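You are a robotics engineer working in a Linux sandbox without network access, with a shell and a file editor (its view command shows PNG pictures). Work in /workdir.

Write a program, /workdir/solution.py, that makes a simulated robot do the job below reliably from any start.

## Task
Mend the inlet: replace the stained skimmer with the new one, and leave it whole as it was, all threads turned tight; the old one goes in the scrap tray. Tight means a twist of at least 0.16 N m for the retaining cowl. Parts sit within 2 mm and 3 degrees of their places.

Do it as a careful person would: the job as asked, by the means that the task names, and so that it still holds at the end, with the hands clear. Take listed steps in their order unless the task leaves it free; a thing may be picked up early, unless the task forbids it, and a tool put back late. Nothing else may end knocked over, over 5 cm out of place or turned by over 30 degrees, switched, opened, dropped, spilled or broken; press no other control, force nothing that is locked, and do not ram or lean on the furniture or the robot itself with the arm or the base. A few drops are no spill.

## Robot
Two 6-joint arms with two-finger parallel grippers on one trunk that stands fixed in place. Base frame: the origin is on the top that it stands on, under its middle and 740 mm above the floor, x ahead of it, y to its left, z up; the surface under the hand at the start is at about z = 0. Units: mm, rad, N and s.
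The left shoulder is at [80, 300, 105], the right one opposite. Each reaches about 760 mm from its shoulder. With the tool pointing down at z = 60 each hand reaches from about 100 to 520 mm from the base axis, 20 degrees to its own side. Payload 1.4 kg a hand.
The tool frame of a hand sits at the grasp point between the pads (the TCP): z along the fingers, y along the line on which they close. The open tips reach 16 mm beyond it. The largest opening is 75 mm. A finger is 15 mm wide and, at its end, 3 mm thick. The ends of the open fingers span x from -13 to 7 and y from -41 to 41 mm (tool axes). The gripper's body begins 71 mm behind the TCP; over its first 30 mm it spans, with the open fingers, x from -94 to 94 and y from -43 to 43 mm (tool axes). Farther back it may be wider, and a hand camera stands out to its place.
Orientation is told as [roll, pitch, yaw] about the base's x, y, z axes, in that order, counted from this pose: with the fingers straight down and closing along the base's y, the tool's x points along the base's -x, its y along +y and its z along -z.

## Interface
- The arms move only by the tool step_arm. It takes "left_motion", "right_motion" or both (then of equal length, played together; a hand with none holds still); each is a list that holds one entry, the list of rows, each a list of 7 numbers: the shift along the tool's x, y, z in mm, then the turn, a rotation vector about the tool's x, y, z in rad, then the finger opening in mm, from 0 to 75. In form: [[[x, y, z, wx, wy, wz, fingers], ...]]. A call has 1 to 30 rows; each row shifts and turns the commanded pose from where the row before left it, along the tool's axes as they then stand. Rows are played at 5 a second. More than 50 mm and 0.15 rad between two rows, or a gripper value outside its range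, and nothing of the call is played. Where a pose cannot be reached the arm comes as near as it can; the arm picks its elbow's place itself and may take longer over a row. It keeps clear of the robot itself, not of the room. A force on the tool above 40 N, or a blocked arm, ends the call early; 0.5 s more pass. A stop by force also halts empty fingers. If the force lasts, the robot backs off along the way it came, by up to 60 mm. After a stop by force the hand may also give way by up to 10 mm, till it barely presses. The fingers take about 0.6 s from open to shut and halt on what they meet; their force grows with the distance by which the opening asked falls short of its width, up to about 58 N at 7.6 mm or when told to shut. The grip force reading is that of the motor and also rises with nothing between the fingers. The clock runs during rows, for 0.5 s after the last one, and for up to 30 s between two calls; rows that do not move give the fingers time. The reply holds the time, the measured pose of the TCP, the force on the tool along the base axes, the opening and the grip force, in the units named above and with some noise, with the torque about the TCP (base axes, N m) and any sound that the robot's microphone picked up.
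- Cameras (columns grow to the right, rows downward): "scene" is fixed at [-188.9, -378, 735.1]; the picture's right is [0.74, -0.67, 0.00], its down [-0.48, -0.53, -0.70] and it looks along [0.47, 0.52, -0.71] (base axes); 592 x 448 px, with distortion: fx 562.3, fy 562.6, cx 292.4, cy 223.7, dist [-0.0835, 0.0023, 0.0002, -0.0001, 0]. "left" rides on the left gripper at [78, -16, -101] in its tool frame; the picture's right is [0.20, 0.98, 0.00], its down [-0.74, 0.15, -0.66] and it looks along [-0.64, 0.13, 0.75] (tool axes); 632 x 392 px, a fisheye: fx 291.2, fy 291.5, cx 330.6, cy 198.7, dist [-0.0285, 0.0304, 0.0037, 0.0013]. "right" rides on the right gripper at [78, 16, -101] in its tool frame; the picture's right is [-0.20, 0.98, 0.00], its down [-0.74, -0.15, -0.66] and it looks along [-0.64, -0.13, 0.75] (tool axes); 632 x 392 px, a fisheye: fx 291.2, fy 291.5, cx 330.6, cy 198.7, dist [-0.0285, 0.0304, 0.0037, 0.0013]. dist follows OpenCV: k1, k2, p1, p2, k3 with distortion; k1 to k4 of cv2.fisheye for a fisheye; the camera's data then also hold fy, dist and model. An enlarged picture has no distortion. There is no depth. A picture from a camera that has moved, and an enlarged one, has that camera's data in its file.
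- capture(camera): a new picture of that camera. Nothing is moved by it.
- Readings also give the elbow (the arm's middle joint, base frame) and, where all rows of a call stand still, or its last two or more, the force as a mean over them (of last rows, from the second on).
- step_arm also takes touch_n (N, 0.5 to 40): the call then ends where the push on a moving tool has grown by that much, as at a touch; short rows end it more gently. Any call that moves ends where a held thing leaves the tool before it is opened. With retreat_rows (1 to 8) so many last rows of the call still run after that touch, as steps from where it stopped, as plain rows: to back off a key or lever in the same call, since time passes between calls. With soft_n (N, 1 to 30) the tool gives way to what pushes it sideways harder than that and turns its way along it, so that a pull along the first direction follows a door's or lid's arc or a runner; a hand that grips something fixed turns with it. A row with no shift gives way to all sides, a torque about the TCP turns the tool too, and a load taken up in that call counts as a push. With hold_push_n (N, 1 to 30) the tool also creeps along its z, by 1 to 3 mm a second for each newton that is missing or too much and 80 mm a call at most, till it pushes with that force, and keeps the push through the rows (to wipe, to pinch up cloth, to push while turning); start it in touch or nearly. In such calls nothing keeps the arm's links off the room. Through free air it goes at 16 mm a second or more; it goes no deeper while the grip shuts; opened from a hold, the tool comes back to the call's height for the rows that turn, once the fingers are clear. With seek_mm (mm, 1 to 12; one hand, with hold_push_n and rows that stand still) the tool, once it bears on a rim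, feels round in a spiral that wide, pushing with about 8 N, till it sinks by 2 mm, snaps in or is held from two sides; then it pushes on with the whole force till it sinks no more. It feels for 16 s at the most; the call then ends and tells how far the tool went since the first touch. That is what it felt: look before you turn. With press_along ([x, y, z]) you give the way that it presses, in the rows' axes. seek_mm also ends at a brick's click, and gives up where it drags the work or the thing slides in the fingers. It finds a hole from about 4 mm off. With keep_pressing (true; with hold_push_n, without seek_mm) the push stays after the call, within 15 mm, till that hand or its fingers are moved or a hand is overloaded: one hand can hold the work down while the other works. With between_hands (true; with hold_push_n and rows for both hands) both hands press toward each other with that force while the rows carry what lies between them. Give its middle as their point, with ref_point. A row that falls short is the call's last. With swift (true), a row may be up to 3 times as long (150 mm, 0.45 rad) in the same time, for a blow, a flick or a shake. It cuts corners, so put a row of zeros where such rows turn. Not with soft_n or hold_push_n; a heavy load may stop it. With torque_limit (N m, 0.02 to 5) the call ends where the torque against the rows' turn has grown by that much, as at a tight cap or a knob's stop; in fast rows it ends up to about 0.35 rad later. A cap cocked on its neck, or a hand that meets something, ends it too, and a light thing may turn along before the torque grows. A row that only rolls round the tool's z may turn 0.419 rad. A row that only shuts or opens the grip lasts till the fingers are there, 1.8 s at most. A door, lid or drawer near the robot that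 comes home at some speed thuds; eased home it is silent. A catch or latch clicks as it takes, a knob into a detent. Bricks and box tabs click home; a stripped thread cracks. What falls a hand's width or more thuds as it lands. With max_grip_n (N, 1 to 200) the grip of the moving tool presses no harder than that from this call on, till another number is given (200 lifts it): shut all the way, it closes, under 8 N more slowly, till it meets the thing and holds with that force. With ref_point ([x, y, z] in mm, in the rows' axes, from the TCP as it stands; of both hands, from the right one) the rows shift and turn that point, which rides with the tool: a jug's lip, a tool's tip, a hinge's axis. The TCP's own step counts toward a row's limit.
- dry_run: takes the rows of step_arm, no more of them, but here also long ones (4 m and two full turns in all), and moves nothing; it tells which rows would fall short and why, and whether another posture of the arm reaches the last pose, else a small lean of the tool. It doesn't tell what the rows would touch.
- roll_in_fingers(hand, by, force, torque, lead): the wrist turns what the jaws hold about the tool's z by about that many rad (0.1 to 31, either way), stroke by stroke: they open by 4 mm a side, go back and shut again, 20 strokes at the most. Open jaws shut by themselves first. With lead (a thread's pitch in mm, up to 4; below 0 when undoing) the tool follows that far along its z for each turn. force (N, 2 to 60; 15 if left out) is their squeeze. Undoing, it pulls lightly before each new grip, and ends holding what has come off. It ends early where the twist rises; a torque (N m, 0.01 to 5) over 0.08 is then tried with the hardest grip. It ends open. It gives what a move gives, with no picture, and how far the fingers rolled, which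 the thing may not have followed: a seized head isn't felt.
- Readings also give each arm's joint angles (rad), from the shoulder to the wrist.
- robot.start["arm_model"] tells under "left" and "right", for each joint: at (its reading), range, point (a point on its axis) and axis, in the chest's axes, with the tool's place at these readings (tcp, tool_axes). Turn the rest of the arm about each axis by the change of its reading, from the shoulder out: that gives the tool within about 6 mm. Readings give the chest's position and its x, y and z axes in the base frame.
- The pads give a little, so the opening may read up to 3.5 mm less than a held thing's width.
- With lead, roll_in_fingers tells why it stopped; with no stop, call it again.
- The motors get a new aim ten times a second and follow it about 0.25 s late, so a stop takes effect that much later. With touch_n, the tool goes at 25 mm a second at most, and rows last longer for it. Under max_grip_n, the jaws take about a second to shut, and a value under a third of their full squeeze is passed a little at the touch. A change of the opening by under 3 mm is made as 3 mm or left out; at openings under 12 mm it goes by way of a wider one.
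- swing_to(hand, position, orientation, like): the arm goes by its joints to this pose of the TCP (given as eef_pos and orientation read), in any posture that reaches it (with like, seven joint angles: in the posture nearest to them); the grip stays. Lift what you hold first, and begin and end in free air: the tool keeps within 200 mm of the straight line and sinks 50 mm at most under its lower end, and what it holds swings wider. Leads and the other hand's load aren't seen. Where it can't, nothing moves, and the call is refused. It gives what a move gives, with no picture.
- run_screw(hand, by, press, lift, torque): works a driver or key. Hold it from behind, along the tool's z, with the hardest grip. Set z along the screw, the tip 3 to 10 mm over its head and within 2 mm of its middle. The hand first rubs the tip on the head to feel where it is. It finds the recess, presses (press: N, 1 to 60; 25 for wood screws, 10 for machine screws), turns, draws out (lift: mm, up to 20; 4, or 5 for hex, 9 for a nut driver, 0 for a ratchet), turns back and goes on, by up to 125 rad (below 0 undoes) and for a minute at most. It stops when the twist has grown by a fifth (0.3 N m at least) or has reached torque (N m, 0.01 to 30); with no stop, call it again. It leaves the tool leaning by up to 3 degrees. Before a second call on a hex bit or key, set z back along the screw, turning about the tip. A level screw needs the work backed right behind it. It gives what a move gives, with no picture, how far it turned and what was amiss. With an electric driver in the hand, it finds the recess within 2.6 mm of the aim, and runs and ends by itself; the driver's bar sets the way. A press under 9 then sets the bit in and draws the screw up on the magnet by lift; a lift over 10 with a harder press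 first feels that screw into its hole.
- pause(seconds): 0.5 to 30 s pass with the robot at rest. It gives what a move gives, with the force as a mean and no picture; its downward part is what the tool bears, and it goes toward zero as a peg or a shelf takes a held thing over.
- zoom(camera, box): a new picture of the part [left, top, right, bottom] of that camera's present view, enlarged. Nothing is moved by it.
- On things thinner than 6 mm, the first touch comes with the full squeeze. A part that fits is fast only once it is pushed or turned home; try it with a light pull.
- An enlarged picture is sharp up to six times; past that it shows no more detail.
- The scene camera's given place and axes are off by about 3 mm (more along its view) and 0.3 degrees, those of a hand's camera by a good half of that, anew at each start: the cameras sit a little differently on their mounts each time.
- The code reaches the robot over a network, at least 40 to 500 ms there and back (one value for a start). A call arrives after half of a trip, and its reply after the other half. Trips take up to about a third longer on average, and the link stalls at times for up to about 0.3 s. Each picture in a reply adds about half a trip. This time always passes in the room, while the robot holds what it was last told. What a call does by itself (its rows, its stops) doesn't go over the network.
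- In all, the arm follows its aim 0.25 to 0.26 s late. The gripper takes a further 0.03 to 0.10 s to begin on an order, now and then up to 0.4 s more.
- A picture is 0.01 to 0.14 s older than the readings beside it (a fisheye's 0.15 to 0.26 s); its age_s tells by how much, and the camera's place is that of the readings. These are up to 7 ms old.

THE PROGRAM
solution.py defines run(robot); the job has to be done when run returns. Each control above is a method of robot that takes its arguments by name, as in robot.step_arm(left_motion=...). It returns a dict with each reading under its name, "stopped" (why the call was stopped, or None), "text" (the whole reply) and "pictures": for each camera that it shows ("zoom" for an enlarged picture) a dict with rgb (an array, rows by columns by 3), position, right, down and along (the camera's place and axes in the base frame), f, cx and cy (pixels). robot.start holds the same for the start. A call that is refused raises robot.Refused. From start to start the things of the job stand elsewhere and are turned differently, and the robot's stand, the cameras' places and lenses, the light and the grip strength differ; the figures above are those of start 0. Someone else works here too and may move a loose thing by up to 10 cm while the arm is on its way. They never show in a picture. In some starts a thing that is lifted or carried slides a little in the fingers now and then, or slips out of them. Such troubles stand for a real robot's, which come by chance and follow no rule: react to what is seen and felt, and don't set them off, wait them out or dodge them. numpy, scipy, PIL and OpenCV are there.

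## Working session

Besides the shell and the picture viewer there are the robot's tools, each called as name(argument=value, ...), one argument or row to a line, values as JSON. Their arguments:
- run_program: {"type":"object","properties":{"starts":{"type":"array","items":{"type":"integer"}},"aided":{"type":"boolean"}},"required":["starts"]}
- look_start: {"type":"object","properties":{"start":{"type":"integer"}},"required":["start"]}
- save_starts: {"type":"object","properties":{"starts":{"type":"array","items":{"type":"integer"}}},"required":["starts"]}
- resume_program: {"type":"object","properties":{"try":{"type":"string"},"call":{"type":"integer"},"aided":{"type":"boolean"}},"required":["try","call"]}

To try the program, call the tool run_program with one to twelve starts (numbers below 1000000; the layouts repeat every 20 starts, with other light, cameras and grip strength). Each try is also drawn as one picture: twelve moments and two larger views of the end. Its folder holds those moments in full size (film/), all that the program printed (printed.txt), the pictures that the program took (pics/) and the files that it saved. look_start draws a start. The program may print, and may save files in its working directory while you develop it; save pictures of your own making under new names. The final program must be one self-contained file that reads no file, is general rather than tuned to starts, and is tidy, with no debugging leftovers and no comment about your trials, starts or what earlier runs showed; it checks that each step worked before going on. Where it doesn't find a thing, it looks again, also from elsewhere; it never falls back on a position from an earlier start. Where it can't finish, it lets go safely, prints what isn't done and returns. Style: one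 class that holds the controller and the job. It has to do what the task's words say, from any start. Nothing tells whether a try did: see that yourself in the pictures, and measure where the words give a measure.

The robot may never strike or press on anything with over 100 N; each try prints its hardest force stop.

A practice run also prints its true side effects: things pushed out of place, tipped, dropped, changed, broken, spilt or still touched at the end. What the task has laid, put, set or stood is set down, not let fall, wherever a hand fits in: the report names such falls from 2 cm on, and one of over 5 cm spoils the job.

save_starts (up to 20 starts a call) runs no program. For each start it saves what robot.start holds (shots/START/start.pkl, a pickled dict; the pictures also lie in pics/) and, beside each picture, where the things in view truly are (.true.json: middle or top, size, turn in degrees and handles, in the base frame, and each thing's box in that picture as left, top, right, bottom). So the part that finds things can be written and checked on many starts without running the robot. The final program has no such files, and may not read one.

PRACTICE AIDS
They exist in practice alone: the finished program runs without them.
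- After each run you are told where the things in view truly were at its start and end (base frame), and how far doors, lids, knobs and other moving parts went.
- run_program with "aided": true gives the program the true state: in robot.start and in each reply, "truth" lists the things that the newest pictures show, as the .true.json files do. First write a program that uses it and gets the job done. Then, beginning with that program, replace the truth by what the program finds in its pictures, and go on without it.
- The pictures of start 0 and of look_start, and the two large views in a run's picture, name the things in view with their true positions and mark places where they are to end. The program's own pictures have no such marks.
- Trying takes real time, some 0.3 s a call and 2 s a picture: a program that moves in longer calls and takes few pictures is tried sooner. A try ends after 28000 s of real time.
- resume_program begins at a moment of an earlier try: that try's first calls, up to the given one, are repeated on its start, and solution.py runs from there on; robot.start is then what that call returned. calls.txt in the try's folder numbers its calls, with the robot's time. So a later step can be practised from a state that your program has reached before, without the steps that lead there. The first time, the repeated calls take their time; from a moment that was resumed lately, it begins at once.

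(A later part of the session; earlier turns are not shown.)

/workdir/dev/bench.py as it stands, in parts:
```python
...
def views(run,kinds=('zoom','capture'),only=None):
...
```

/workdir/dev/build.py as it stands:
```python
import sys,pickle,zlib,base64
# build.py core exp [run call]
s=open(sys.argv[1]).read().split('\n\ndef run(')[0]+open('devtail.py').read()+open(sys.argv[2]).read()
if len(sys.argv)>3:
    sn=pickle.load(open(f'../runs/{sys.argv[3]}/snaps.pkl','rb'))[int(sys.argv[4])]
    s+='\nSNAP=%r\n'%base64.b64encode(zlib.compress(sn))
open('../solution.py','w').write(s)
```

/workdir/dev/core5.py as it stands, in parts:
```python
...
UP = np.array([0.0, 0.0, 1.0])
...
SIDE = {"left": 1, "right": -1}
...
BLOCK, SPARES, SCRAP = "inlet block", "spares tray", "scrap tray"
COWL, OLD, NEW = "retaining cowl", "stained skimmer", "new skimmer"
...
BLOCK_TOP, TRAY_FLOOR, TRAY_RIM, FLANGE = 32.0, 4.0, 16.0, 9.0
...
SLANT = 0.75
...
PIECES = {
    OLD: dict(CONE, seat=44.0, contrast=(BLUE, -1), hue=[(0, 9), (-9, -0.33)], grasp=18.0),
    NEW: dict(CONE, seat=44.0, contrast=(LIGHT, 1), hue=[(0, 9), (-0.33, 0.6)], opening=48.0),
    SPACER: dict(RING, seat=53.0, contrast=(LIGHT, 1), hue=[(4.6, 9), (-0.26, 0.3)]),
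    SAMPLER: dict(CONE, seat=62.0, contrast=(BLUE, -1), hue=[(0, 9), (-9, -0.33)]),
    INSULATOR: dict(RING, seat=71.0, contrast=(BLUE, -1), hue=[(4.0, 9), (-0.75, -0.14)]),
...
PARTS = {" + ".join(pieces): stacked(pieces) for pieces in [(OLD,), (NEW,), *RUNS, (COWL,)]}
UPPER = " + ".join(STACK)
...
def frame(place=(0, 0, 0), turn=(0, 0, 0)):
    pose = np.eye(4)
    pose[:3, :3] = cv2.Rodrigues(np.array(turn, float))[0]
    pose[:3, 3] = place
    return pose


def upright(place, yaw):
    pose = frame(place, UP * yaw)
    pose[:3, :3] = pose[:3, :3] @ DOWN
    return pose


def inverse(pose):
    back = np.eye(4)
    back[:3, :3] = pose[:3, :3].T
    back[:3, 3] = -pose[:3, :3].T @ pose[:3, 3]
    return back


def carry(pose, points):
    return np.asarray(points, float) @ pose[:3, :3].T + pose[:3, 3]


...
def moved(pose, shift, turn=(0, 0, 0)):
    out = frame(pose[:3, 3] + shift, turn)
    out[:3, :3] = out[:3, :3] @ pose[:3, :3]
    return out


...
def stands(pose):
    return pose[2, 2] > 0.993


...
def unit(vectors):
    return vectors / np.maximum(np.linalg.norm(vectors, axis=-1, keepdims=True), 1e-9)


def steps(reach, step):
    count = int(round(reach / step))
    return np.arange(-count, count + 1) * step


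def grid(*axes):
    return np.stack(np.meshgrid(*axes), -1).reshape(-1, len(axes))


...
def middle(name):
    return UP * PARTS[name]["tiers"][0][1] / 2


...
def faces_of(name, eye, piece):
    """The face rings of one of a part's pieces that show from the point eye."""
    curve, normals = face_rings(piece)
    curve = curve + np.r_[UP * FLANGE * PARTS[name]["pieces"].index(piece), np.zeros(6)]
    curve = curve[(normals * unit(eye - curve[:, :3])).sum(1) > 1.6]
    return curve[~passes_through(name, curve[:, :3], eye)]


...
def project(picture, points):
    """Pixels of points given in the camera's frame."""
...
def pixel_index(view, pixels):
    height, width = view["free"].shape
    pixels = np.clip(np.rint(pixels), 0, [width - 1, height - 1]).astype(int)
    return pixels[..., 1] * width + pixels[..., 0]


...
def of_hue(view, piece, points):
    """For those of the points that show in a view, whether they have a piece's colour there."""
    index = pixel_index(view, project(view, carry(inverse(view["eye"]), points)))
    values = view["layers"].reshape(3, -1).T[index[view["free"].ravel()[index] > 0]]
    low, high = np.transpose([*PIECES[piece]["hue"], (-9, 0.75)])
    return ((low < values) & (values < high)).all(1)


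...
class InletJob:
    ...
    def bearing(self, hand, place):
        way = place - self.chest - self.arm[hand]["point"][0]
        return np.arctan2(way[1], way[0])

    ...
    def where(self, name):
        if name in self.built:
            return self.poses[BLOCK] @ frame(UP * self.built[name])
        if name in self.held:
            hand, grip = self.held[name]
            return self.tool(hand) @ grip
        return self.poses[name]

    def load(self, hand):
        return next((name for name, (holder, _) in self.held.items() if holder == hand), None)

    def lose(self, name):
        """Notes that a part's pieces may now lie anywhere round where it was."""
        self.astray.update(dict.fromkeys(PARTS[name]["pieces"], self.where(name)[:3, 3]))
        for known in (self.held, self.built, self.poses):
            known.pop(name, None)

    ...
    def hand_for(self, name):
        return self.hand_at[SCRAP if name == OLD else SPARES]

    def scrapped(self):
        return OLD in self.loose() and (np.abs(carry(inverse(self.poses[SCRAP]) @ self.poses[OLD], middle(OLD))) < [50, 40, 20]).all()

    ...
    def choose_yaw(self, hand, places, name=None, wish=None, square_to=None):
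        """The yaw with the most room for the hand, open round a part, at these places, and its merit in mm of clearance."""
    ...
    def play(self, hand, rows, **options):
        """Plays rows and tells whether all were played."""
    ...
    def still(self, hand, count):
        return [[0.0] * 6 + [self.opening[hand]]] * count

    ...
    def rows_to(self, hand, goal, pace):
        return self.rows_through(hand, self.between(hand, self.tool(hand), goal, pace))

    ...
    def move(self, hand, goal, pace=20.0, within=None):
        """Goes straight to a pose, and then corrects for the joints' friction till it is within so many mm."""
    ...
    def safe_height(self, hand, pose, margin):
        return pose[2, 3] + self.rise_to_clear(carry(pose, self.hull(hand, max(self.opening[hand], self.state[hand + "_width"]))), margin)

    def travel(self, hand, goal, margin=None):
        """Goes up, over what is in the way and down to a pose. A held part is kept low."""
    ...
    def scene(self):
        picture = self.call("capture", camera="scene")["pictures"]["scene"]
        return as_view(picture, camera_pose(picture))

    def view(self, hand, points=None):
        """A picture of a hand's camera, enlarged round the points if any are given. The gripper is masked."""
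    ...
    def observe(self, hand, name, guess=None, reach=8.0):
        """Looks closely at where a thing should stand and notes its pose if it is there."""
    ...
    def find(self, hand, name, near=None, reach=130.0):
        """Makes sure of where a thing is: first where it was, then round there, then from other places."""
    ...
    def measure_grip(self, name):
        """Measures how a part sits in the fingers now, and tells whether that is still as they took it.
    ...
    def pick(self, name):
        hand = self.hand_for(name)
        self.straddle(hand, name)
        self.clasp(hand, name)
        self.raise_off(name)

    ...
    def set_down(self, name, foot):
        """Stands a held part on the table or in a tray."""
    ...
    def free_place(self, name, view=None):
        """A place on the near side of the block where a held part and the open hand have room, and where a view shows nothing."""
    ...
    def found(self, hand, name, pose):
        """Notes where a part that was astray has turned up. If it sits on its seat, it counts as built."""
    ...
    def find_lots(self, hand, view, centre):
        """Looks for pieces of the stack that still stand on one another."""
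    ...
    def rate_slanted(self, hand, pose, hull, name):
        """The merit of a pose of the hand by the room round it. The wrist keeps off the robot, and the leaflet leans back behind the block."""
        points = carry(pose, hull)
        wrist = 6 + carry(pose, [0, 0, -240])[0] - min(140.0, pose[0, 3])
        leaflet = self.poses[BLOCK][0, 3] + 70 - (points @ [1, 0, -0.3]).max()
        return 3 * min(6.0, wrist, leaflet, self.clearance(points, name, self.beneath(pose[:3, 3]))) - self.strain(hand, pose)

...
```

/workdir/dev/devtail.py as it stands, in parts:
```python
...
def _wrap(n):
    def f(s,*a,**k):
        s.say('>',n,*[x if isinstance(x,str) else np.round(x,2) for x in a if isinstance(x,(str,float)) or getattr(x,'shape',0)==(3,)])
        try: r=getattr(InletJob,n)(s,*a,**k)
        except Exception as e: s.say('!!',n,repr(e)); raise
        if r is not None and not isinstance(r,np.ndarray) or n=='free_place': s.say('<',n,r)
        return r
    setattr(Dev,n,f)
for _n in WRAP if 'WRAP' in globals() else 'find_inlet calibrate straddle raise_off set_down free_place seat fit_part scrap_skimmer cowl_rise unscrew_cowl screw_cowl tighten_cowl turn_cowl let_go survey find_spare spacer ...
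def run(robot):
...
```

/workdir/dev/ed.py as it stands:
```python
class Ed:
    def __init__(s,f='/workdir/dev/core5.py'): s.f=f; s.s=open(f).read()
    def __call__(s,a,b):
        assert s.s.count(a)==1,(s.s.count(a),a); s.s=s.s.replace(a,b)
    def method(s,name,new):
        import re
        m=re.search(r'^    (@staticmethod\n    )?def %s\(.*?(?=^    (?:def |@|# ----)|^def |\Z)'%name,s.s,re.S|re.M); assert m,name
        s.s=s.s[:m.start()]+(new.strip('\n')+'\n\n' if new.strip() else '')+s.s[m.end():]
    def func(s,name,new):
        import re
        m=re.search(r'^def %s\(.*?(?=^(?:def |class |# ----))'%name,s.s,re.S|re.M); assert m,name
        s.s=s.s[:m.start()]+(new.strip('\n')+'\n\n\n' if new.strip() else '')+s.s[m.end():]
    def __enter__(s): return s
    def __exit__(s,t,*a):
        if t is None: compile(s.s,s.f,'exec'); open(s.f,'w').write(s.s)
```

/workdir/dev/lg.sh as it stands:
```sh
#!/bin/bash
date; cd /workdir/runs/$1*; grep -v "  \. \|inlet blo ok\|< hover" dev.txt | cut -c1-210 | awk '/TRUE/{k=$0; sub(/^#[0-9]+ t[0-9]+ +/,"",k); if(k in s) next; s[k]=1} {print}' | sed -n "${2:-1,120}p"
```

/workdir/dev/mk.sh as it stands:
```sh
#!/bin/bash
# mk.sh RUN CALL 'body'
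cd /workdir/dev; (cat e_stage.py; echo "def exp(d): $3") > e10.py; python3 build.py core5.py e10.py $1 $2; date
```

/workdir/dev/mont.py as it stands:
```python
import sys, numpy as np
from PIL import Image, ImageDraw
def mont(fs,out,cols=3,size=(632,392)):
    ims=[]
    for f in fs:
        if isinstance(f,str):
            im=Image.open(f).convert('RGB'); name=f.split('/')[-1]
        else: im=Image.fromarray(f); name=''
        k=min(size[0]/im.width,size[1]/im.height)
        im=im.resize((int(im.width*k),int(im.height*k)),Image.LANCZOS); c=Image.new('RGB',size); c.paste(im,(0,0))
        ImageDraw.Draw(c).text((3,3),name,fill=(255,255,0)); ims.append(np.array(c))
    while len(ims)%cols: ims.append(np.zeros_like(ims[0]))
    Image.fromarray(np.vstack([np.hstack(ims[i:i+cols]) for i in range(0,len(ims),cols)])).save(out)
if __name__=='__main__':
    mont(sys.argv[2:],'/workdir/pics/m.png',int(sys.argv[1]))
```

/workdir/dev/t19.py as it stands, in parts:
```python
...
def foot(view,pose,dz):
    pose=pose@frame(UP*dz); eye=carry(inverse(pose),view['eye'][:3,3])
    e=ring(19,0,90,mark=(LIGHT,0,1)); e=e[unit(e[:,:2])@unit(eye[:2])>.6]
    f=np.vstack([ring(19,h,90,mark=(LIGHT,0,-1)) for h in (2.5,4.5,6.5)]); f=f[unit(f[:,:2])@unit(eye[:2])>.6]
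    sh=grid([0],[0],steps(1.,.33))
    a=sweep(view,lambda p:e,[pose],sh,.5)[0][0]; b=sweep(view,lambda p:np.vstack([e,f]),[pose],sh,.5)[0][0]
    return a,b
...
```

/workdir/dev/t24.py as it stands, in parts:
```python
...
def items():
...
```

```bash
cd /workdir/dev; awk '/^#(35[2-9]|36[0-6]|99[4-9]|100[0-8]) /' ../runs/033_start82/dev.txt | grep "  \. \|NOTE\|take_up" | cut -c1-200; ./lg.sh 027 '1,400' | grep "FOUND\|take_up\|> unload\|< free_place\|!!\|> recover" | cut -c1-150 | head -12; python3 -c "
import pickle,numpy as np
st,log=pickle.load(open('../runs/033_start72/log.pkl','rb')); print(np.array(st['arm_model']['left']['range']).round(2).tolist())"
```

```text
#352 t742 > take_up insulator ring right [123.   5.  18.] yaw 105 slant -43
#353 t785   . 20 rows  l [261.1 300.1 129.9] [ 0.2 -0.1 -0. ] F [-0.9, -0.6, -0.4] 0.03 w 75.1 0.0 q1.33
#354 t790   . 19 rows  r [123.6   3.2  88.8] [  0.1 -42.8 104.7] F [0.0, -0.7, 0.2] 0.02 w 54.0 0.0 q0.48
#355 t791   . 4 rows  r [122.8   5.6  60. ] [  0.  -42.8 105.1] F [-0.5, -1.2, 1.0] 0.01 w 54.0 0.1 q0.35
#356 t793   . 5 rows touch_n=13 r [124.3   5.6  32.5] [ -0.2 -43.3 105.5] F [-1.2, 0.0, -0.9] 0.02 w 54.0 0.1 q0.21
#357 t795   . 6 rows touch_n=13 r [122.3   4.5  18. ] [ -0.  -43.3 105.6] F [1.0, 0.7, 1.0] 0.06 w 54.0 0.0 q0.13
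#358 t797   . 6 rows max_grip=200 r [121.4   5.3  18. ] [ -0.1 -43.  105.6] F [0.3, -0.1, 0.7] 0.04 w 37.0 50.9 q0.14
#359 t802   . 21 rows touch_n=13 r [121.9   4.   96.2] [ -0.1 -42.8 105.5] F [-0.2, -0.1, -1.1] -0.04 w 37.0 51.0 q0.51
#361 t810   . 22 rows  r [183.1 -24.8  59.5] [ -0.   17.2 -35.8] F [0.0, 0.3, -0.3] 0.02 w 37.0 50.8 q1.05
#362 t814   . 16 rows touch_n=5 r [181.8 -23.3  31.4] [ -0.1  17.4 -35.9] F [0.6, -0.2, 0.5] -0.01 w 37.0 50.9 q0.93
#363 t815   . 2 rows touch_n=5 r [181.3 -23.3  31.5] [ -0.   17.7 -35.9] F [0.5, -0.7, 0.3] 0.01 w 37.0 50.7 q0.93
#364 t817   . 6 rows hold_pus=5 r [180.7 -22.5  30.7] [ -0.1  18.  -35.9] F [1.6, -2.3, 5.4] -0.03 w 37.0 50.5 q0.93
#365 t819   . 4 rows max_grip=200 r [180.8 -22.7  30.9] [  0.   18.2 -36. ] F [-1.1, -0.5, -0.7] 0.0 w 54.0 0.1 q0.93
#366 t822   . 8 rows touch_n=13 r [181.7 -22.   77.1] [ -0.1  17.1 -35.9] F [0.1, -0.3, -0.1] 0.04 w 54.0 0.0 q1.11
#994 t2127 > take_up insulator ring right [164. -41.  18.] yaw 85 slant -43
#995 t2198   . 19 rows  l [262.4 299.8 128.8] [-0.2 -0.  -0.4] F [-0.4, 0.6, 0.3] -0.01 w 75.1 0.1 q1.33
#996 t2202   . 16 rows  r [165.3 -41.8  91.1] [ -0.2 -43.2  85.2] F [-0.3, -0.1, 0.2] 0.04 w 54.0 0.1 q0.48
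#997 t2203   . 4 rows  r [163.6 -40.7  58.2] [  0.2 -42.8  85.1] F [0.3, 0.1, 0.7] -0.02 w 54.0 0.0 q0.34
#998 t2205   . 5 rows touch_n=13 r [163.9 -40.1  33.4] [ -0.  -43.2  85.2] F [-0.6, -0.9, 0.1] -0.02 w 54.0 0.0 q0.20
#999 t2207   . 7 rows touch_n=13 r [165.5 -40.7  17.4] [ -0.1 -43.1  85.1] F [0.0, -0.4, 0.4] -0.01 w 54.0 0.1 q0.11
#1000 t2209   . 6 rows max_grip=200 r [165.5 -40.   17.4] [ -0.2 -43.3  85.2] F [0.1, 0.6, -0.1] -0.02 w 36.7 51.2 q0.11
#1001 t2211   . 6 rows touch_n=13 r [165.  -39.8  36.8] [ -0.1 -43.2  85.2] F [0.4, 0.3, -0.4] -0.01 w 36.7 51.2 q0.22
#1003 t2219   . 23 rows  r [142.9 -59.7  56.7] [ -0.3  42.6 -47.3] F [0.2, -0.5, -0.1] 0.01 w 36.7 50.9 q0.86
#1004 t2222   . 16 rows touch_n=5 r [142.2 -58.7  33. ] [ -0.3  43.5 -48.1] F [0.0, 0.2, -1.3] 0.01 w 36.7 50.3 q0.73
#1005 t2224   . 4 rows touch_n=5 r [142.5 -58.5  32.4] [ -0.1  43.3 -47.8] F [-0.7, -1.0, 0.2] -0.06 w 36.7 50.9 q0.72
#1006 t2226   . 6 rows hold_pus=5 r [141.6 -56.9  28.9] [ -0.3  44.6 -48.1] F [-0.3, -0.3, 4.7] 0.02 w 36.7 50.9 q0.69
#1007 t2227   . 4 rows max_grip=200 r [141.  -57.9  27.6] [ -0.4  44.2 -48.2] F [-0.6, -0.2, 1.9] -0.08 w 53.7 0.1 q0.69
#1008 t2230   . 8 rows touch_n=13 r [141.8 -57.4  74.1] [  0.2  43.3 -47.8] F [0.4, -1.2, 0.4] -0.02 w 53.7 0.0 q0.92
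#146 t273 > recover
#169 t316   FOUND stained s stai [286.0, -80.0, 7.0] t178 az-52 loose
#169 t316 > take_up stained skimmer right [287. -81.  24.] yaw 98 slant -9
#175 t334 > unload stained skimmer
#177 t338 < free_place [192.5  -90.78   0.  ]
#194 t368   FOUND stained s stai [214.0, -72.0, 7.0] t179 az44 loose
#194 t368 > take_up stained skimmer left [208. -70.  19.] yaw -16 slant -34
#200 t386 > unload stained skimmer
#202 t389 < free_place [171.82 107.44   0.  ]
#206 t399 !! unload RuntimeError('the left hand does not get to [162. 105.  58.]')
#206 t399 !! recover RuntimeError('the left hand does not get to [162. 105.  58.]')
#206 t399 > recover
[[-2.58, 3.02], [-1.54, 2.06], [0.0, 0.0], [0.03, 3.05], [-1.54, 1.54], [0.03, 3.11], [-2.06, 2.06]]
```

```bash
cd /workdir/dev; cp core5.py core5_d.py; cat > p5.py <<'E'
from ed import Ed
with Ed() as rep:
    rep('''    def free_place(self, name, view=None):
        """A place on the near side of the block where a held part and the open hand have room, and where a view shows nothing."""
''','''    def free_places(self, name, count=1, view=None):
        """The best places on the near side of the block where a held part and the open hand have room, and a view shows nothing."""
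''')
    rep('''        for _, foot in sorted(rated, reverse=True)[:30]:
            if all(self.choose_yaw(hand, [foot + UP * PARTS[name]["grasp"]], name)[1] > 9 for hand in hands):
                return np.array(foot)
        raise RuntimeError(f"there is no free place for the {name}")
''','''        places = (np.array(foot) for _, foot in sorted(rated, reverse=True)[:30])
        places = (foot for foot in places if all(self.choose_yaw(hand, [foot + UP * PARTS[name]["grasp"]], name)[1] > 9 for hand in hands))
        places = list(islice(places, count))
        if not places:
            raise RuntimeError(f"there is no free place for the {name}")
        return places
''')
    rep('self.set_down(COWL, self.free_place(COWL))','self.set_down(COWL, *self.free_places(COWL))')
    rep('self.set_down(name, self.free_place(name))','self.set_down(name, *self.free_places(name))')
    rep.method('unload','''    def ways_down(self, name, foot, wanted):
        """Poses of the tool that rest a held part on a place and lean toward a wanted slant, each with its merit."""
        (hand, grip), bearing = self.held[name], self.bearing(self.held[name][0], foot)
        hull, turned = self.hull(hand, PARTS[name]["opening"]), self.yaw(hand, self.tool(hand))
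        for yaw, slant in grid(bearing + steps(2.1, 0.3), np.unique(np.clip(wanted, -SLANT, SLANT) * np.linspace(0, 1, 6))):
            tool = upright(foot, yaw) @ frame(turn=[0, slant, 0])
            tool = moved(tool, foot - carry(tool @ grip, middle(name)))
            tool = moved(tool, UP * (foot[2] - carry(tool, hull)[:, 2].min()))
            yield self.rate_slanted(hand, tool, hull, name) - 25 * abs(wanted - slant) - 0.5 * abs(yaw - turned), tool

    def unload(self, name):
        """Puts down whatever a hand holds of a part, as nearly upright as can be, to be looked at anew. Scrap goes to its tray."""
        if stands(self.where(name)):
            with suppress(RuntimeError):
                self.measure_grip(name)
        hand, grip = self.held[name]
        tool = self.tool(hand)
        self.move(hand, moved(tool, UP * max(10.0, self.safe_height(hand, tool, 20.0) - tool[2, 3])), 4.0)
        if name == OLD and hand == self.hand_for(OLD):
            places, wanted = [self.carry_to_scrap()], 0.0
        else:
            wanted = np.arctan2(grip[0, 2], -grip[2, 2])
            places = self.free_places(name, 10 if abs(wanted) > 0.3 else 1, self.scene())
        ways = [(merit - 0.5 * rank, tool) for rank, foot in enumerate(places) for merit, tool in self.ways_down(name, foot, wanted)]
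        tool = max(ways, key=lambda way: way[0])[1]
        self.travel(hand, moved(tool, 30 * UP), 20.0)
        lowest = moved(tool, UP * (places[0][2] - carry(tool, self.hull(hand, self.state[hand + "_width"], laden=False))[:, 2].min()))
        for _ in range(2):
            self.play(hand, self.rows_to(hand, lowest, 2.0), touch_n=5.0)
        press, axis = dict(hold_push_n=5.0, press_along=[*map(float, -tool[2, :3])]), self.where(name)[:3, 2]
        self.play(hand, self.still(hand, 6), **press)
        self.lose(name)
        if wanted and name != COWL and abs(axis[2]) < 0.55:
            # It rests on its rim. Drawn toward its foot in a light grip, it turns in the fingers and tips upright.
            self.grip(hand, 0, 8.0)
            way = unit(axis * [-1, -1, 0]) * PARTS[name]["tiers"][0][0] * (np.arccos(axis[2]) - 0.6)
            self.play(hand, self.rows_to(hand, moved(self.tool(hand), way), 1.5), **press)
        self.grip(hand, PARTS[name]["opening"])
        self.move(hand, moved(self.tool(hand), 50 * UP), 8.0)
''')
    rep.method('scrap_skimmer','''    def carry_to_scrap(self):
        """Brings the held stained skimmer over the scrap tray, and gives the middle of the tray's floor."""
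        hand = self.hand_for(OLD)
        for _ in range(4):
            centre = self.poses[SCRAP][:3, 3] * [1, 1, 0]
            yaw = self.choose_yaw(hand, [centre + UP * (TRAY_FLOOR + PARTS[OLD]["grasp"])], OLD, wish=0.0)[0]
            self.travel(hand, upright(centre + 58 * UP, yaw))
            self.find(hand, SCRAP)
            if np.linalg.norm(self.poses[SCRAP][:2, 3] - centre[:2]) < 20:
                break
        return self.poses[SCRAP][:3, 3] + UP * TRAY_FLOOR

    def scrap_skimmer(self):
        if self.scrapped():
            return
        self.pick(OLD)
        self.set_down(OLD, self.carry_to_scrap())
        self.find(self.hand_for(OLD), SCRAP)
        if not self.scrapped():
            raise RuntimeError(f"the {OLD} is not in the {SCRAP}")
''')
E
python3 p5.py; sed -i "s/ free_place seat/ free_places seat/; s/or n=='free_place'//; s/if r is not None and not isinstance(r,np.ndarray) :/if r is not None and not isinstance(r,(np.ndarray,list)):/" devtail.py; grep -n "isinstance(r" devtail.py; grep -n "> raise_off\|> seat\|> set_down\|< free_pl" ../runs/033_start83/dev.txt | cut -c1-100; for n in 72 73 74 75 76 77; do awk '/> set_down stained/{u=1} u&&/fit scrap/{print $1;exit}' ../runs/033_start$n/dev.txt; done
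```

```text
89:        if r is not None and not isinstance(r,(np.ndarray,list)): s.say('<',n,r)
145:#95 t189 > raise_off retaining cowl
158:#106 t203 < free_place [173.93  11.73   0.  ]
159:#106 t203 > set_down retaining cowl [173.93  11.73   0.  ]
187:#131 t242 > raise_off spacer ring + sampling cone + insulator ring + gas cone
197:#138 t248 < free_place [149.57 -76.     0.  ]
198:#138 t248 > set_down spacer ring + sampling cone + insulator ring + gas cone [149.57 -76.     0.
223:#160 t287 > raise_off stained skimmer
231:#167 t296 > set_down stained skimmer [ 275.05 -171.39    4.31]
259:#191 t330 > raise_off new skimmer
265:#196 t335 > seat new skimmer 44.0
298:#226 t374 > raise_off spacer ring + sampling cone + insulator ring + gas cone
304:#230 t377 > seat spacer ring + sampling cone + insulator ring + gas cone 53.0
344:#267 t424 > raise_off retaining cowl
347:#269 t425 > seat retaining cowl 40.5 0.8
#167
#160
#165
#164
#165
#169
```

```bash
cd /workdir/dev; cat bench.py | head -50; cat t31.py | head -30
```

```text
# collects views with the truth that held at the time
import sys,pickle,zlib; from off import *; import core5 as M; from core5 import *
from t19 import ren
TN={'white spacer ring':SPACER,'sampling cone':SAMPLER,'beige insulator ring':INSULATOR,'gas cone':GAS,'retaining cowl':COWL,'new skimmer':NEW,'stained skimmer':OLD}
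def views(run,kinds=('zoom','capture'),only=None):
    st,log=pickle.load(open(f'/workdir/runs/{run}/log.pkl','rb')); snaps=pickle.load(open(f'/workdir/runs/{run}/snaps.pkl','rb')); base=min(snaps); truth={}
    for i,(kind,k,r) in enumerate(log):
        n=base+i+1
        for t in r.get('truth',[]):
            if t['name'] in TN and 'centre' in t: truth[TN[t['name']]]=t
        if kind in kinds and k['camera']!='scene' and (only is None or only(n)):
            p=list(r['pictures'].values())[0]; p={**p,'rgb':cv2.imdecode(p['rgb'],1)}; cam=k['camera']
            j=restore(M,run,base+i,snaps); ren(j); j.__dict__.setdefault('astray',{})
            j.call=lambda name,p=p,cam=cam,**k:{'pictures':{'zoom':p,cam:p}}
            off=j.poses[BLOCK][:3,3]*[1,1,0]-[*np.round((j.poses[BLOCK][:2,3]+10)/50)*50-10,0]
            yield n,kind,cam,j,j.view(cam),{k:dict(t,centre=np.array(t['centre'])+off) for k,t in truth.items()}
# tumbled on upright singles of the batch runs
from bench import *
import re,time
from multiprocessing import Pool
KEY={'new skimm':NEW,'stained s':OLD,'retaining':COWL}
def job(run):
    D={}; cnt={}
    for l in open(f'/workdir/runs/{run}/dev.txt'):
        m=re.match(r'#(\d+) t\d+ +fit (.{9}) ok \S+ \[(.*?)\]',l)
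        if m and m[2] in KEY:
            p=np.array(m[3].split(),float); k=(m[2],round(p[2]/20),round(p[1]/60))
            if k not in cnt: cnt[k]=1; D[int(m[1])]=(KEY[m[2]],p)
    out=[]
    for n,kind,cam,j,v,T in views(run,only=lambda n:n in D):
        piece,p=D[n]
        if piece in j.held: continue
        h=tumbled(v,piece,p+middle(piece)+[3,-3,3],12.); t=[np.degrees(np.arccos(x[1][2,2])) for x in h]
        g=[(s,a,q) for (s,q),a in zip(h,t) if a<8]; b=[(s,a) for (s,q),a in zip(h,t) if a>=14]
        out.append('%s %d %s z%.0f G %s B %.2f t%.0f'%(run,n,piece[:4],p[2],'%.2f t%.0f d%s col %d'%(g[0][0],g[0][1],(g[0][2][:3,3]-p).round(),colours_match(v,piece,g[0][2])) if g else '--',*b[0]))
    return out
if __name__=='__main__':
    for o in Pool(2).map(job,sys.argv[1:],1): print('\n'.join(o))
```

```bash
cd /workdir/dev; cat > t42.py <<'E'
from bench import *
import re,glob,os
from multiprocessing import Pool
def job(run):
    D=[]; after=False
    for l in open(f'/workdir/runs/{run}/dev.txt'):
        if '> set_down stained' in l: after=True
        m=re.match(r'#(\d+) t\d+ +(fit|scan) scrap',l)
        if m: D.append((int(m[1]),after))
    D=dict(D); out=[]
    for n,kind,cam,j,v,T in views(run,only=lambda n:n in D):
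        if SCRAP not in j.poses or (OLD in j.held): continue
        patch=grid(steps(12,3),steps(12,3),[0])
        c=[of_hue(v,OLD,p+patch).sum() for p in carry(j.poses[SCRAP],grid(steps(42,7),steps(35,7),[12]))]
        out.append('%s%d'%('+' if D[n] else '-',max(c)))
    # empty tray in the survey
    for n,kind,cam,j,v,T in views(run,only=lambda n:n==min(D)):
        sn=pickle.load(open(f'/workdir/runs/{run}/snaps.pkl','rb')); P=pickle.loads(sn[n+3])['poses'].get(SCRAP)
        if P is not None:
            patch=grid(steps(12,3),steps(12,3),[0])
            out.append('e%d'%max(of_hue(v,OLD,p+patch).sum() for p in carry(P,grid(steps(42,7),steps(35,7),[12]))))
    return run+' '+' '.join(out)
if __name__=='__main__':
    runs=[os.path.basename(d) for d in sorted(glob.glob('/workdir/runs/028_*')+glob.glob('/workdir/runs/033_*')) if not d.endswith(('67','82'))]
    print('; '.join(o[9:] for o in Pool(2).map(job,runs,1)))
E
OMP_NUM_THREADS=1 python3 t42.py
```

```text
60 +81 e81; 61 +81 e81; 62 +81 e81; 63 +81 e81; 64 +81 e81; 65 +81 e81; 66 +81 e67; 68 +81 e81; 69 +81 e81; 70 +81 e81; 71 +81 e81; 72 +81 e81; 73 +81 e81; 74 +81 e81; 75 +81 e81; 76 +81 e81; 77 +81 e81; 78 +81 e81; 79 +81 e81; 80 +81 e81; 81 +81 e81; 83 +81 e81
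```

```bash
cd /workdir/dev; cat > t42.py <<'E'
from bench import *
import re,glob,os
from multiprocessing import Pool
def vals(v,pts):
    index=pixel_index(v,project(v,carry(inverse(v['eye']),pts))); x=v['layers'].reshape(3,-1).T[index[v['free'].ravel()[index]>0]]
    return np.c_[x,-x[:,1]-x[:,2]]
def job(run):
    D=[]; after=False
    for l in open(f'/workdir/runs/{run}/dev.txt'):
        if '> set_down stained' in l: after=True
        m=re.match(r'#(\d+) t\d+ +(fit|scan) scrap',l)
        if m: D.append((int(m[1]),after))
    D=dict(D); out=[]
    q=lambda x:np.percentile(x,[10,50,90],axis=0).T.round(2)[1:].tolist()
    for n,kind,cam,j,v,T in views(run,only=lambda n:n==max(D)):
        g=grid(steps(18,1.5),steps(18,1.5),[11]); g=g[np.hypot(g[:,0],g[:,1])<17]
        out.append('OLD %s'%q(vals(v,j.poses[OLD][:3,3]+g)))
        g=grid(steps(60,2),steps(50,2),[2]); g=g[np.hypot(g[:,0],g[:,1])>36]
        out.append('tray %s'%q(vals(v,carry(j.poses[SCRAP],g))))
        cv2.imwrite('/tmp/sc_%s.png'%run,v['rgb'][...,::-1])
    return run+' '+' '.join(out)
if __name__=='__main__':
    runs=[os.path.basename(d) for d in sorted(glob.glob('/workdir/runs/028_*')+glob.glob('/workdir/runs/033_*')) if not d.endswith(('67','82'))]
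    print('\n'.join(o[9:] for o in Pool(2).map(job,runs,1)))
E
OMP_NUM_THREADS=1 python3 t42.py; python3 -c "
import mont,glob
mont.mont(sorted(glob.glob('/tmp/sc_*.png'))[:8],'/workdir/pics/m.png',4,(320,240))"
```

```text
60 OLD [[-0.83, -0.75, -0.64], [0.3, 0.33, 0.38], [0.3, 0.42, 0.47]] tray [[-0.9, -0.82, -0.63], [0.56, 0.73, 0.8], [0.07, 0.09, 0.11]]
61 OLD [[-0.75, -0.66, -0.55], [0.25, 0.29, 0.34], [0.26, 0.38, 0.43]] tray [[-0.8, -0.72, -0.55], [0.51, 0.67, 0.74], [0.03, 0.05, 0.06]]
62 OLD [[-0.68, -0.58, -0.45], [0.19, 0.23, 0.29], [0.23, 0.36, 0.41]] tray [[-0.72, -0.63, -0.46], [0.45, 0.61, 0.68], [0.01, 0.02, 0.04]]
63 OLD [[-0.76, -0.68, -0.57], [0.24, 0.28, 0.33], [0.29, 0.41, 0.47]] tray [[-0.84, -0.76, -0.58], [0.51, 0.68, 0.75], [0.06, 0.08, 0.1]]
64 OLD [[-0.74, -0.65, -0.54], [0.23, 0.26, 0.32], [0.28, 0.39, 0.44]] tray [[-0.79, -0.71, -0.52], [0.49, 0.65, 0.72], [0.03, 0.05, 0.08]]
65 OLD [[-0.73, -0.65, -0.52], [0.23, 0.26, 0.32], [0.26, 0.4, 0.44]] tray [[-0.79, -0.73, -0.55], [0.5, 0.66, 0.73], [0.04, 0.06, 0.08]]
66 OLD [[-0.82, -0.73, -0.62], [0.28, 0.32, 0.38], [0.29, 0.42, 0.48]] tray [[-0.89, -0.82, -0.65], [0.59, 0.73, 0.79], [0.06, 0.09, 0.11]]
68 OLD [[-0.67, -0.59, -0.46], [0.2, 0.24, 0.3], [0.22, 0.35, 0.41]] tray [[-0.72, -0.64, -0.47], [0.47, 0.62, 0.7], [0.0, 0.02, 0.04]]
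69 OLD [[-0.77, -0.67, -0.54], [0.24, 0.28, 0.33], [0.28, 0.39, 0.45]] tray [[-0.8, -0.75, -0.55], [0.51, 0.68, 0.73], [0.03, 0.06, 0.08]]
70 OLD [[-0.72, -0.63, -0.49], [0.23, 0.26, 0.31], [0.25, 0.38, 0.43]] tray [[-0.78, -0.72, -0.57], [0.54, 0.66, 0.73], [0.03, 0.05, 0.06]]
71 OLD [[-0.67, -0.58, -0.46], [0.2, 0.23, 0.29], [0.22, 0.36, 0.41]] tray [[-0.73, -0.65, -0.47], [0.46, 0.62, 0.7], [0.01, 0.02, 0.04]]
72 OLD [[-0.79, -0.69, -0.57], [0.25, 0.29, 0.35], [0.29, 0.41, 0.47]] tray [[-0.84, -0.75, -0.56], [0.51, 0.68, 0.75], [0.05, 0.07, 0.1]]
73 OLD [[-0.68, -0.59, -0.46], [0.2, 0.23, 0.29], [0.24, 0.36, 0.41]] tray [[-0.72, -0.65, -0.48], [0.48, 0.63, 0.69], [0.0, 0.02, 0.04]]
74 OLD [[-0.74, -0.66, -0.54], [0.22, 0.25, 0.32], [0.28, 0.41, 0.46]] tray [[-0.8, -0.74, -0.57], [0.51, 0.66, 0.72], [0.05, 0.07, 0.1]]
75 OLD [[-0.74, -0.66, -0.54], [0.24, 0.27, 0.33], [0.26, 0.39, 0.45]] tray [[-0.8, -0.71, -0.53], [0.48, 0.65, 0.73], [0.04, 0.06, 0.08]]
76 OLD [[-0.75, -0.67, -0.54], [0.25, 0.28, 0.36], [0.25, 0.39, 0.44]] tray [[-0.81, -0.74, -0.55], [0.51, 0.68, 0.74], [0.03, 0.05, 0.07]]
77 OLD [[-0.72, -0.64, -0.52], [0.23, 0.27, 0.32], [0.25, 0.37, 0.43]] tray [[-0.8, -0.73, -0.56], [0.53, 0.68, 0.75], [0.02, 0.04, 0.06]]
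78 OLD [[-0.69, -0.61, -0.49], [0.21, 0.25, 0.31], [0.24, 0.37, 0.42]] tray [[-0.76, -0.66, -0.48], [0.47, 0.63, 0.71], [0.0, 0.03, 0.05]]
79 OLD [[-0.78, -0.71, -0.58], [0.26, 0.3, 0.36], [0.27, 0.41, 0.46]] tray [[-0.84, -0.76, -0.6], [0.54, 0.68, 0.76], [0.05, 0.07, 0.1]]
80 OLD [[-0.76, -0.68, -0.56], [0.24, 0.28, 0.34], [0.27, 0.4, 0.46]] tray [[-0.82, -0.75, -0.58], [0.52, 0.67, 0.74], [0.05, 0.07, 0.09]]
81 OLD [[-0.65, -0.56, -0.44], [0.2, 0.23, 0.29], [0.2, 0.34, 0.39]] tray [[-0.7, -0.62, -0.46], [0.46, 0.61, 0.69], [-0.01, 0.0, 0.02]]
83 OLD [[-0.72, -0.62, -0.49], [0.22, 0.25, 0.31], [0.24, 0.38, 0.43]] tray [[-0.78, -0.71, -0.51], [0.5, 0.66, 0.73], [0.02, 0.05, 0.07]]
```

View /workdir/pics/m.png

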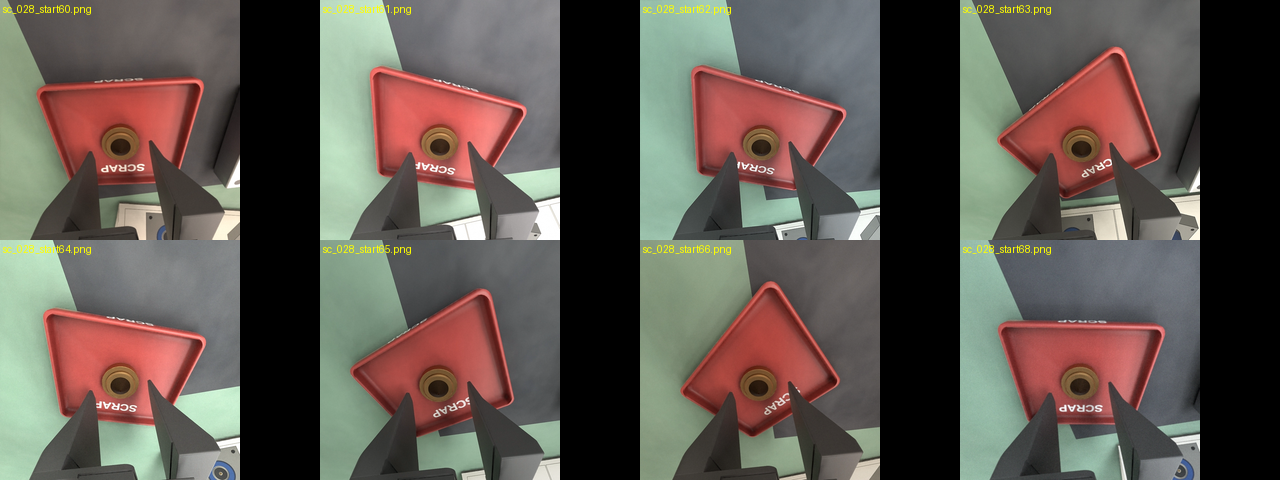

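```bash
cd /workdir/dev; cat > p5.py <<'E'
from ed import Ed
with Ed() as rep:
    rep('''    values = view["layers"].reshape(3, -1).T[index[view["free"].ravel()[index] > 0]]
    low, high = np.transpose([*PIECES[piece]["hue"], (-9, 0.75)])
    return ((low < values) & (values < high)).all(1)
''','''    light, blue, red = view["layers"].reshape(3, -1)[:, index[view["free"].ravel()[index] > 0]]
    (darkest, brightest), (warmest, coldest) = PIECES[piece]["hue"]
    return (darkest < light) & (light < brightest) & (warmest < blue) & (blue < coldest) & (red < np.maximum(0.3, -0.7 * blue))
''')
    rep('''    def close_view(self''','''    def find_scrap(self, hand, view):
        """Looks for the stained skimmer in the scrap tray by its colour alone, for there it may lie in any way."""
        places = carry(self.poses[SCRAP], grid(steps(42, 7), steps(35, 7), [TRAY_FLOOR]))
        counts = [of_hue(view, OLD, place + middle(OLD) + grid(steps(12, 3), steps(12, 3), [0])).sum() for place in places]
        if max(counts) > 55:
            self.found(hand, OLD, frame(places[np.argmax(counts)]))

    def close_view(self''')
    rep('''            self.find_lots(hand, view, centre)
''','''            if OLD in self.astray and hand == self.hand_for(OLD) and self.observe(hand, SCRAP, reach=12.0):
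                self.find_scrap(hand, view)
            self.find_lots(hand, view, centre)
''')
    rep('''                cost = 5 * max(0.0, rise - 4.5) + 25 * np.arccos(np.clip(-tool[:3, 2] @ pose[:3, 2], -1, 0.98)) + 4 * abs(slant)
                merits = {hand: self.rate_slanted(hand, tool, hull, name) for hand in SIDE}
''','''                askew = 0.0 if name == OLD else np.arccos(np.clip(-tool[:3, 2] @ pose[:3, 2], -1, 0.98))
                cost = 5 * max(0.0, rise - 4.5) + 25 * askew + 4 * abs(slant)
                merits = {hand: self.rate_slanted(hand, tool, hull, name) + 3 * (hand == self.hand_for(name)) for hand in SIDE}
''')
E
python3 p5.py; cat > t43.py <<'E'
from bench import *
import re,glob,os
from multiprocessing import Pool
def job(run):
    D=[]; S=[]; N=[]; after=False
    for l in open(f'/workdir/runs/{run}/dev.txt'):
        if '> set_down stained' in l: after=True
        m=re.match(r'#(\d+) t\d+ +(fit|scan) scrap',l)
        if m: D.append((int(m[1]),after))
        m=re.match(r'#(\d+) t\d+ +fit (stack of |new skimm|stained s) ok \S+ \[(.*?)\]',l)
        if m: S.append((int(m[1]),{'sta':UPPER if m[2][3]=='c' else OLD,'new':NEW}[m[2][:3]],np.array(m[3].split(),float)))
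    D=dict(D); out=[]; patch=grid(steps(12,3),steps(12,3),[0])
    for n,kind,cam,j,v,T in views(run,only=lambda n:n in (max(D),min(D))):
        P=pickle.loads(pickle.load(open(f'/workdir/runs/{run}/snaps.pkl','rb'))[n+3])['poses'].get(SCRAP)
        out.append('%s%d'%('+' if D[n] else '-',max(of_hue(v,OLD,p+patch).sum() for p in carry(P,grid(steps(42,7),steps(35,7),[10.5])))))
    S={n:(a,p) for n,a,p in S}; w={}
    for n,kind,cam,j,v,T in views(run,only=lambda n:n in S):
        name,p=S[n]; pose=frame(p); eye=carry(inverse(pose),v['eye'][:3,3])
        for piece in PARTS[name]['pieces']:
            m=of_hue(v,piece,carry(pose,faces_of(name,eye,piece)[:,:3]))
            if len(m): w.setdefault(piece[:3],[]).append(m.mean())
    return run+' '+' '.join(out)+' '+' '.join('%s %.2f'%(k,min(x)) for k,x in w.items())
if __name__=='__main__':
    runs=[os.path.basename(d) for d in sorted(glob.glob('/workdir/runs/028_*')+glob.glob('/workdir/runs/033_*')) if not d.endswith(('67','82','64'))]
    print('\n'.join(o[9:] for o in Pool(2).map(job,runs,1)))
E
OMP_NUM_THREADS=1 python3 t43.py
```

```text
60 -6 +81 new 1.00 spa 1.00 sam 1.00 ins 1.00 gas 0.85 sta 0.99
61 -1 +80 new 1.00 spa 1.00 sam 1.00 ins 1.00 gas 0.82 sta 0.96
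62 -0 +77 new 1.00 spa 1.00 sam 1.00 ins 1.00 gas 0.86 sta 0.94
63 -5 +79 new 1.00 spa 1.00 sam 1.00 ins 1.00 gas 0.89 sta 0.99
65 -2 +79 new 0.98 spa 1.00 sam 1.00 ins 1.00 gas 0.92 sta 0.97
66 -3 +81 new 1.00 spa 1.00 sam 1.00 ins 1.00 gas 0.89 sta 0.99
68 -0 +77 new 0.99 spa 1.00 sam 0.89 ins 1.00 gas 0.94 sta 0.89
69 -2 +80 new 0.96 spa 0.67 sam 1.00 ins 1.00 gas 0.88 sta 0.96
70 -1 +78 new 0.96 spa 1.00 sam 1.00 ins 1.00 gas 0.86 sta 0.92
71 -1 +78 new 0.97 spa 1.00 sam 0.86 ins 1.00 gas 0.83 sta 0.94
72 -3 +81 new 0.98 spa 1.00 sam 1.00 ins 1.00 gas 0.96 sta 0.97
73 -0 +77 new 0.99 spa 1.00 sam 1.00 ins 1.00 gas 0.92 sta 0.91
74 -3 +78 new 1.00 spa 1.00 sam 1.00 ins 1.00 gas 0.83 sta 0.99
75 -2 +79 new 1.00 spa 1.00 sam 1.00 ins 1.00 gas 0.87 sta 0.96
76 -1 +80 new 0.99 spa 1.00 sam 1.00 ins 1.00 gas 0.87 sta 0.99
77 -0 +77 new 1.00 spa 1.00 sam 1.00 ins 1.00 gas 0.92 sta 0.92
78 -0 +78 new 1.00 spa 1.00 sam 1.00 ins 1.00 gas 0.80 sta 0.96
79 -3 +81 new 0.99 spa 1.00 sam 1.00 ins 1.00 gas 0.87 sta 0.96
80 -2 +80 new 1.00 spa 1.00 sam 1.00 ins 1.00 gas 0.92 sta 0.97
81 -0 +77 new 1.00 spa 1.00 sam 1.00 ins 1.00 gas 0.96 sta 0.94
83 -1 +80 new 1.00 spa 1.00 sam 1.00 ins 1.00 gas 0.96 sta 0.97
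```

```bash
cd /workdir/dev; sed -i 's/if max(counts) > 55:/if max(counts) > 40:/' core5.py; ./mk.sh 027_start40 169 '
    finish(d,[d.scrap_skimmer])'
```

```text
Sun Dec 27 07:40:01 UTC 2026
```

resume_program(
  try="027_start40",
  call=169,
  aided=true,
)

```text
start 40: the program ran to its end; ended at 363 s after 22 calls; force stops 0; side effects: none; picture: runs/035_start40/film.png
truly, at the start (base frame, mm): new skimmer middle [265.0, 184.0, 15.0], turned -12.0 degrees; gas cone middle [290.0, -10.0, 95.0], turned -90.0 degrees; retaining cowl middle [290.0, -10.0, 64.0], turned -90.0 degrees; scrap tray top [274.0, -166.0, 4.0], turned -98.0 degrees; yellow duster middle [408.0, 396.0, 17.0], its own corners [[301.0, 466.0, 1.0], [304.0, 364.0, 1.0], [497.0, 387.0, 1.0], [448.0, 505.0, 1.0]], 33% lying open; scrap tray middle [274.0, -166.0, 8.0], turned -98.0 degrees; spares tray middle [260.0, 166.0, 8.0], turned -81.0 degrees; ion inlet leaflet middle [533.0, -14.0, 133.0], turned -107.0 degrees; inlet block middle [290.0, -10.0, 24.0], turned -90.0 degrees
truly, at the end (base frame, mm): new skimmer middle [265.0, 184.0, 15.0], turned -12.0 degrees; white spacer ring middle [145.0, -76.0, 7.0], turned -88.0 degrees; sampling cone middle [145.0, -76.0, 20.0], turned -88.0 degrees; beige insulator ring middle [145.0, -76.0, 25.0], turned -88.0 degrees; gas cone middle [145.0, -76.0, 42.0], turned -88.0 degrees; retaining cowl middle [166.0, 12.0, 29.0], turned -36.0 degrees; stained skimmer middle [275.0, -175.0, 14.0], turned 7.0 degrees; scrap tray top [273.0, -174.0, 4.0], turned -98.0 degrees; spares tray middle [260.0, 166.0, 8.0], turned -81.0 degrees; scrap tray middle [273.0, -174.0, 8.0], turned -98.0 degrees; yellow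 duster middle [408.0, 396.0, 17.0], its own corners [[301.0, 466.0, 1.0], [304.0, 364.0, 1.0], [497.0, 387.0, 1.0], [448.0, 505.0, 1.0]], 33% lying open; inlet block middle [290.0, -10.0, 24.0], turned -90.0 degrees; ion inlet leaflet middle [533.0, -14.0, 133.0], turned -107.0 degrees
```

```bash
cd /workdir/dev; grep -v "TRUE [^s]\|TRUE sa" ../runs/035_start40/dev.txt | cut -c1-180 | head -60
```

```text
#169 t316 > recover
#169 t316 > seek
#169 t316 > take_up stained skimmer right [287. -81.  24.] yaw 98 slant -9
#170 t323   . 19 rows  l [259.2 299.4 131.2] [0.2 0.3 0.6] F [0.1, 0.1, -0.1] 0.04 w 75.0 0.1 q1.34
#171 t327   . 15 rows  r [287.1 -80.3  89.6] [-0.  -8.7 97.8] F [-0.4, 0.0, 0.0] 0.02 w 53.8 0.1 q1.15
#172 t328   . 4 rows  r [285.  -81.8  63.5] [-0.  -8.7 97.9] F [0.0, 0.5, 0.5] -0.01 w 53.8 0.1 q1.04
#173 t330   . 5 rows touch_n=13.6 r [286.7 -80.9  39. ] [ 0.5 -8.2 97.8] F [-0.5, -0.2, -0.4] 0.0 w 53.8 0.0 q0.96
#173 t330 > lose stained skimmer
#174 t332   . 6 rows touch_n=13.6 r [286.6 -81.   23.2] [-0.3 -8.6 98. ] F [0.6, 0.8, 0.0] 0.0 w 53.8 0.2 q0.89
#175 t334   . 6 rows max_grip=200 r [286.4 -81.3  22.4] [-0.2 -8.9 97.9] F [-0.1, -0.2, 0.9] 0.0 w 36.4 58.4 q0.88
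#175 t334 > unload stained skimmer
#176 t338   . 15 rows touch_n=13.6 r [287.3 -81.4  74.2] [-0.2 -8.9 98. ] F [-0.6, 1.0, -1.5] -0.01 w 36.4 58.6 q1.08
#177 t341   . 14 rows  r [ 276.7 -159.7   60.4] [-0.2 -0.2  3.3] F [0.6, -0.1, -1.3] -0.04 w 36.4 58.0 q1.10
#178 t341   fit scrap tra ok 1.00/48 [ 273.3 -167.2    0.1] d [-1.9 -7.3 -0.7] tilt 0.0 yaw 83.6 true [273.0, -174.0] 0.0 0 -98.0
#179 t343   . 2 rows  r [ 273.5 -166.7   60.4] [-0.1  0.  -2.4] F [0.7, 0.9, -0.7] -0.01 w 36.4 58.1 q1.10
#180 t344   . 2 rows touch_n=13.6 r [ 274.4 -167.3   60.2] [-0.   0.1 -2.5] F [-0.8, 0.7, -1.0] 0.03 w 36.4 58.4 q1.10
#181 t349   . 21 rows touch_n=5 r [ 274.9 -167.6   23.8] [-0.   0.1 -2.4] F [-0.4, 0.4, 1.3] 0.0 w 36.4 58.0 q0.95
#182 t350   . 2 rows touch_n=5 r [ 274.8 -167.6   23.8] [-0.   0.1 -2.4] F [-0.2, -0.1, 0.7] 0.0 w 36.4 58.1 q0.95
#183 t352   . 6 rows hold_pus=5 r [ 274.7 -167.5   23.6] [ 0.1  0.1 -2.4] F [0.2, -0.4, 4.7] -0.02 w 36.4 58.0 q0.95
#183 t352 > lose stained skimmer
#184 t353   . 4 rows max_grip=200 r [ 274.1 -167.8   23.1] [ 0.   0.1 -2.9] F [0.6, 0.9, 0.3] -0.02 w 54.4 0.0 q0.95
#185 t356   . 8 rows touch_n=13.6 r [ 275.  -168.    72.1] [ 0.   0.  -2.9] F [-0.5, -0.1, 0.0] 0.02 w 54.4 0.1 q1.14
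#185 t356 > seek
#185 t356 > hover right [ 274.79 -167.31   13.79] -0.0
#186 t357   . 3 rows  r [ 275.5 -167.6   89.7] [ 0.   0.  -2.9] F [1.1, 0.3, 1.0] -0.02 w 75.0 0.1 q1.21
#187 t359   . 5 rows  r [ 275.  -166.6  135. ] [-0.1  0.1  1.5] F [0.2, 0.2, 0.4] 0.02 w 75.0 0.0 q1.40
#187 t359 < hover True
#188 t359   fit inlet blo ok 0.99/127 [287.   -3.1  -2.6] d [-1.6  0.2 -2.7] tilt 0.2 yaw 1.6 true [290.0, -10.0] 0.0 0 -90.0
#190 t359   fit scrap tra ok 1.00/64 [ 273.6 -167.5    0.5] d [ 0.2 -0.3  0.4] tilt 0.0 yaw 83.9 true [273.0, -174.0] 0.0 0 -98.0
#190 t359   FOUND stained s stai [281.0, -168.0, 11.0] t0 az0 loose
#190 t359    TRUE stained skimmer [275.0, -175.0, 14.0] tilt 146
#190 t359 > check_inlet
#190 t359 < check_inlet True
#190 t359 > scrap_skimmer
#190 t359    TRUE stained skimmer [275.0, -175.0, 14.0] tilt 146
#190 t359 > let_go
#191 t363   . 8 rows  r [ 258.1 -301.2  131.4] [-0.1 -0.3  0.1] F [0.6, 0.4, 0.0] 0.02 w 75.0 0.1 q1.38
#191 t363 real 376 cpu 5
```

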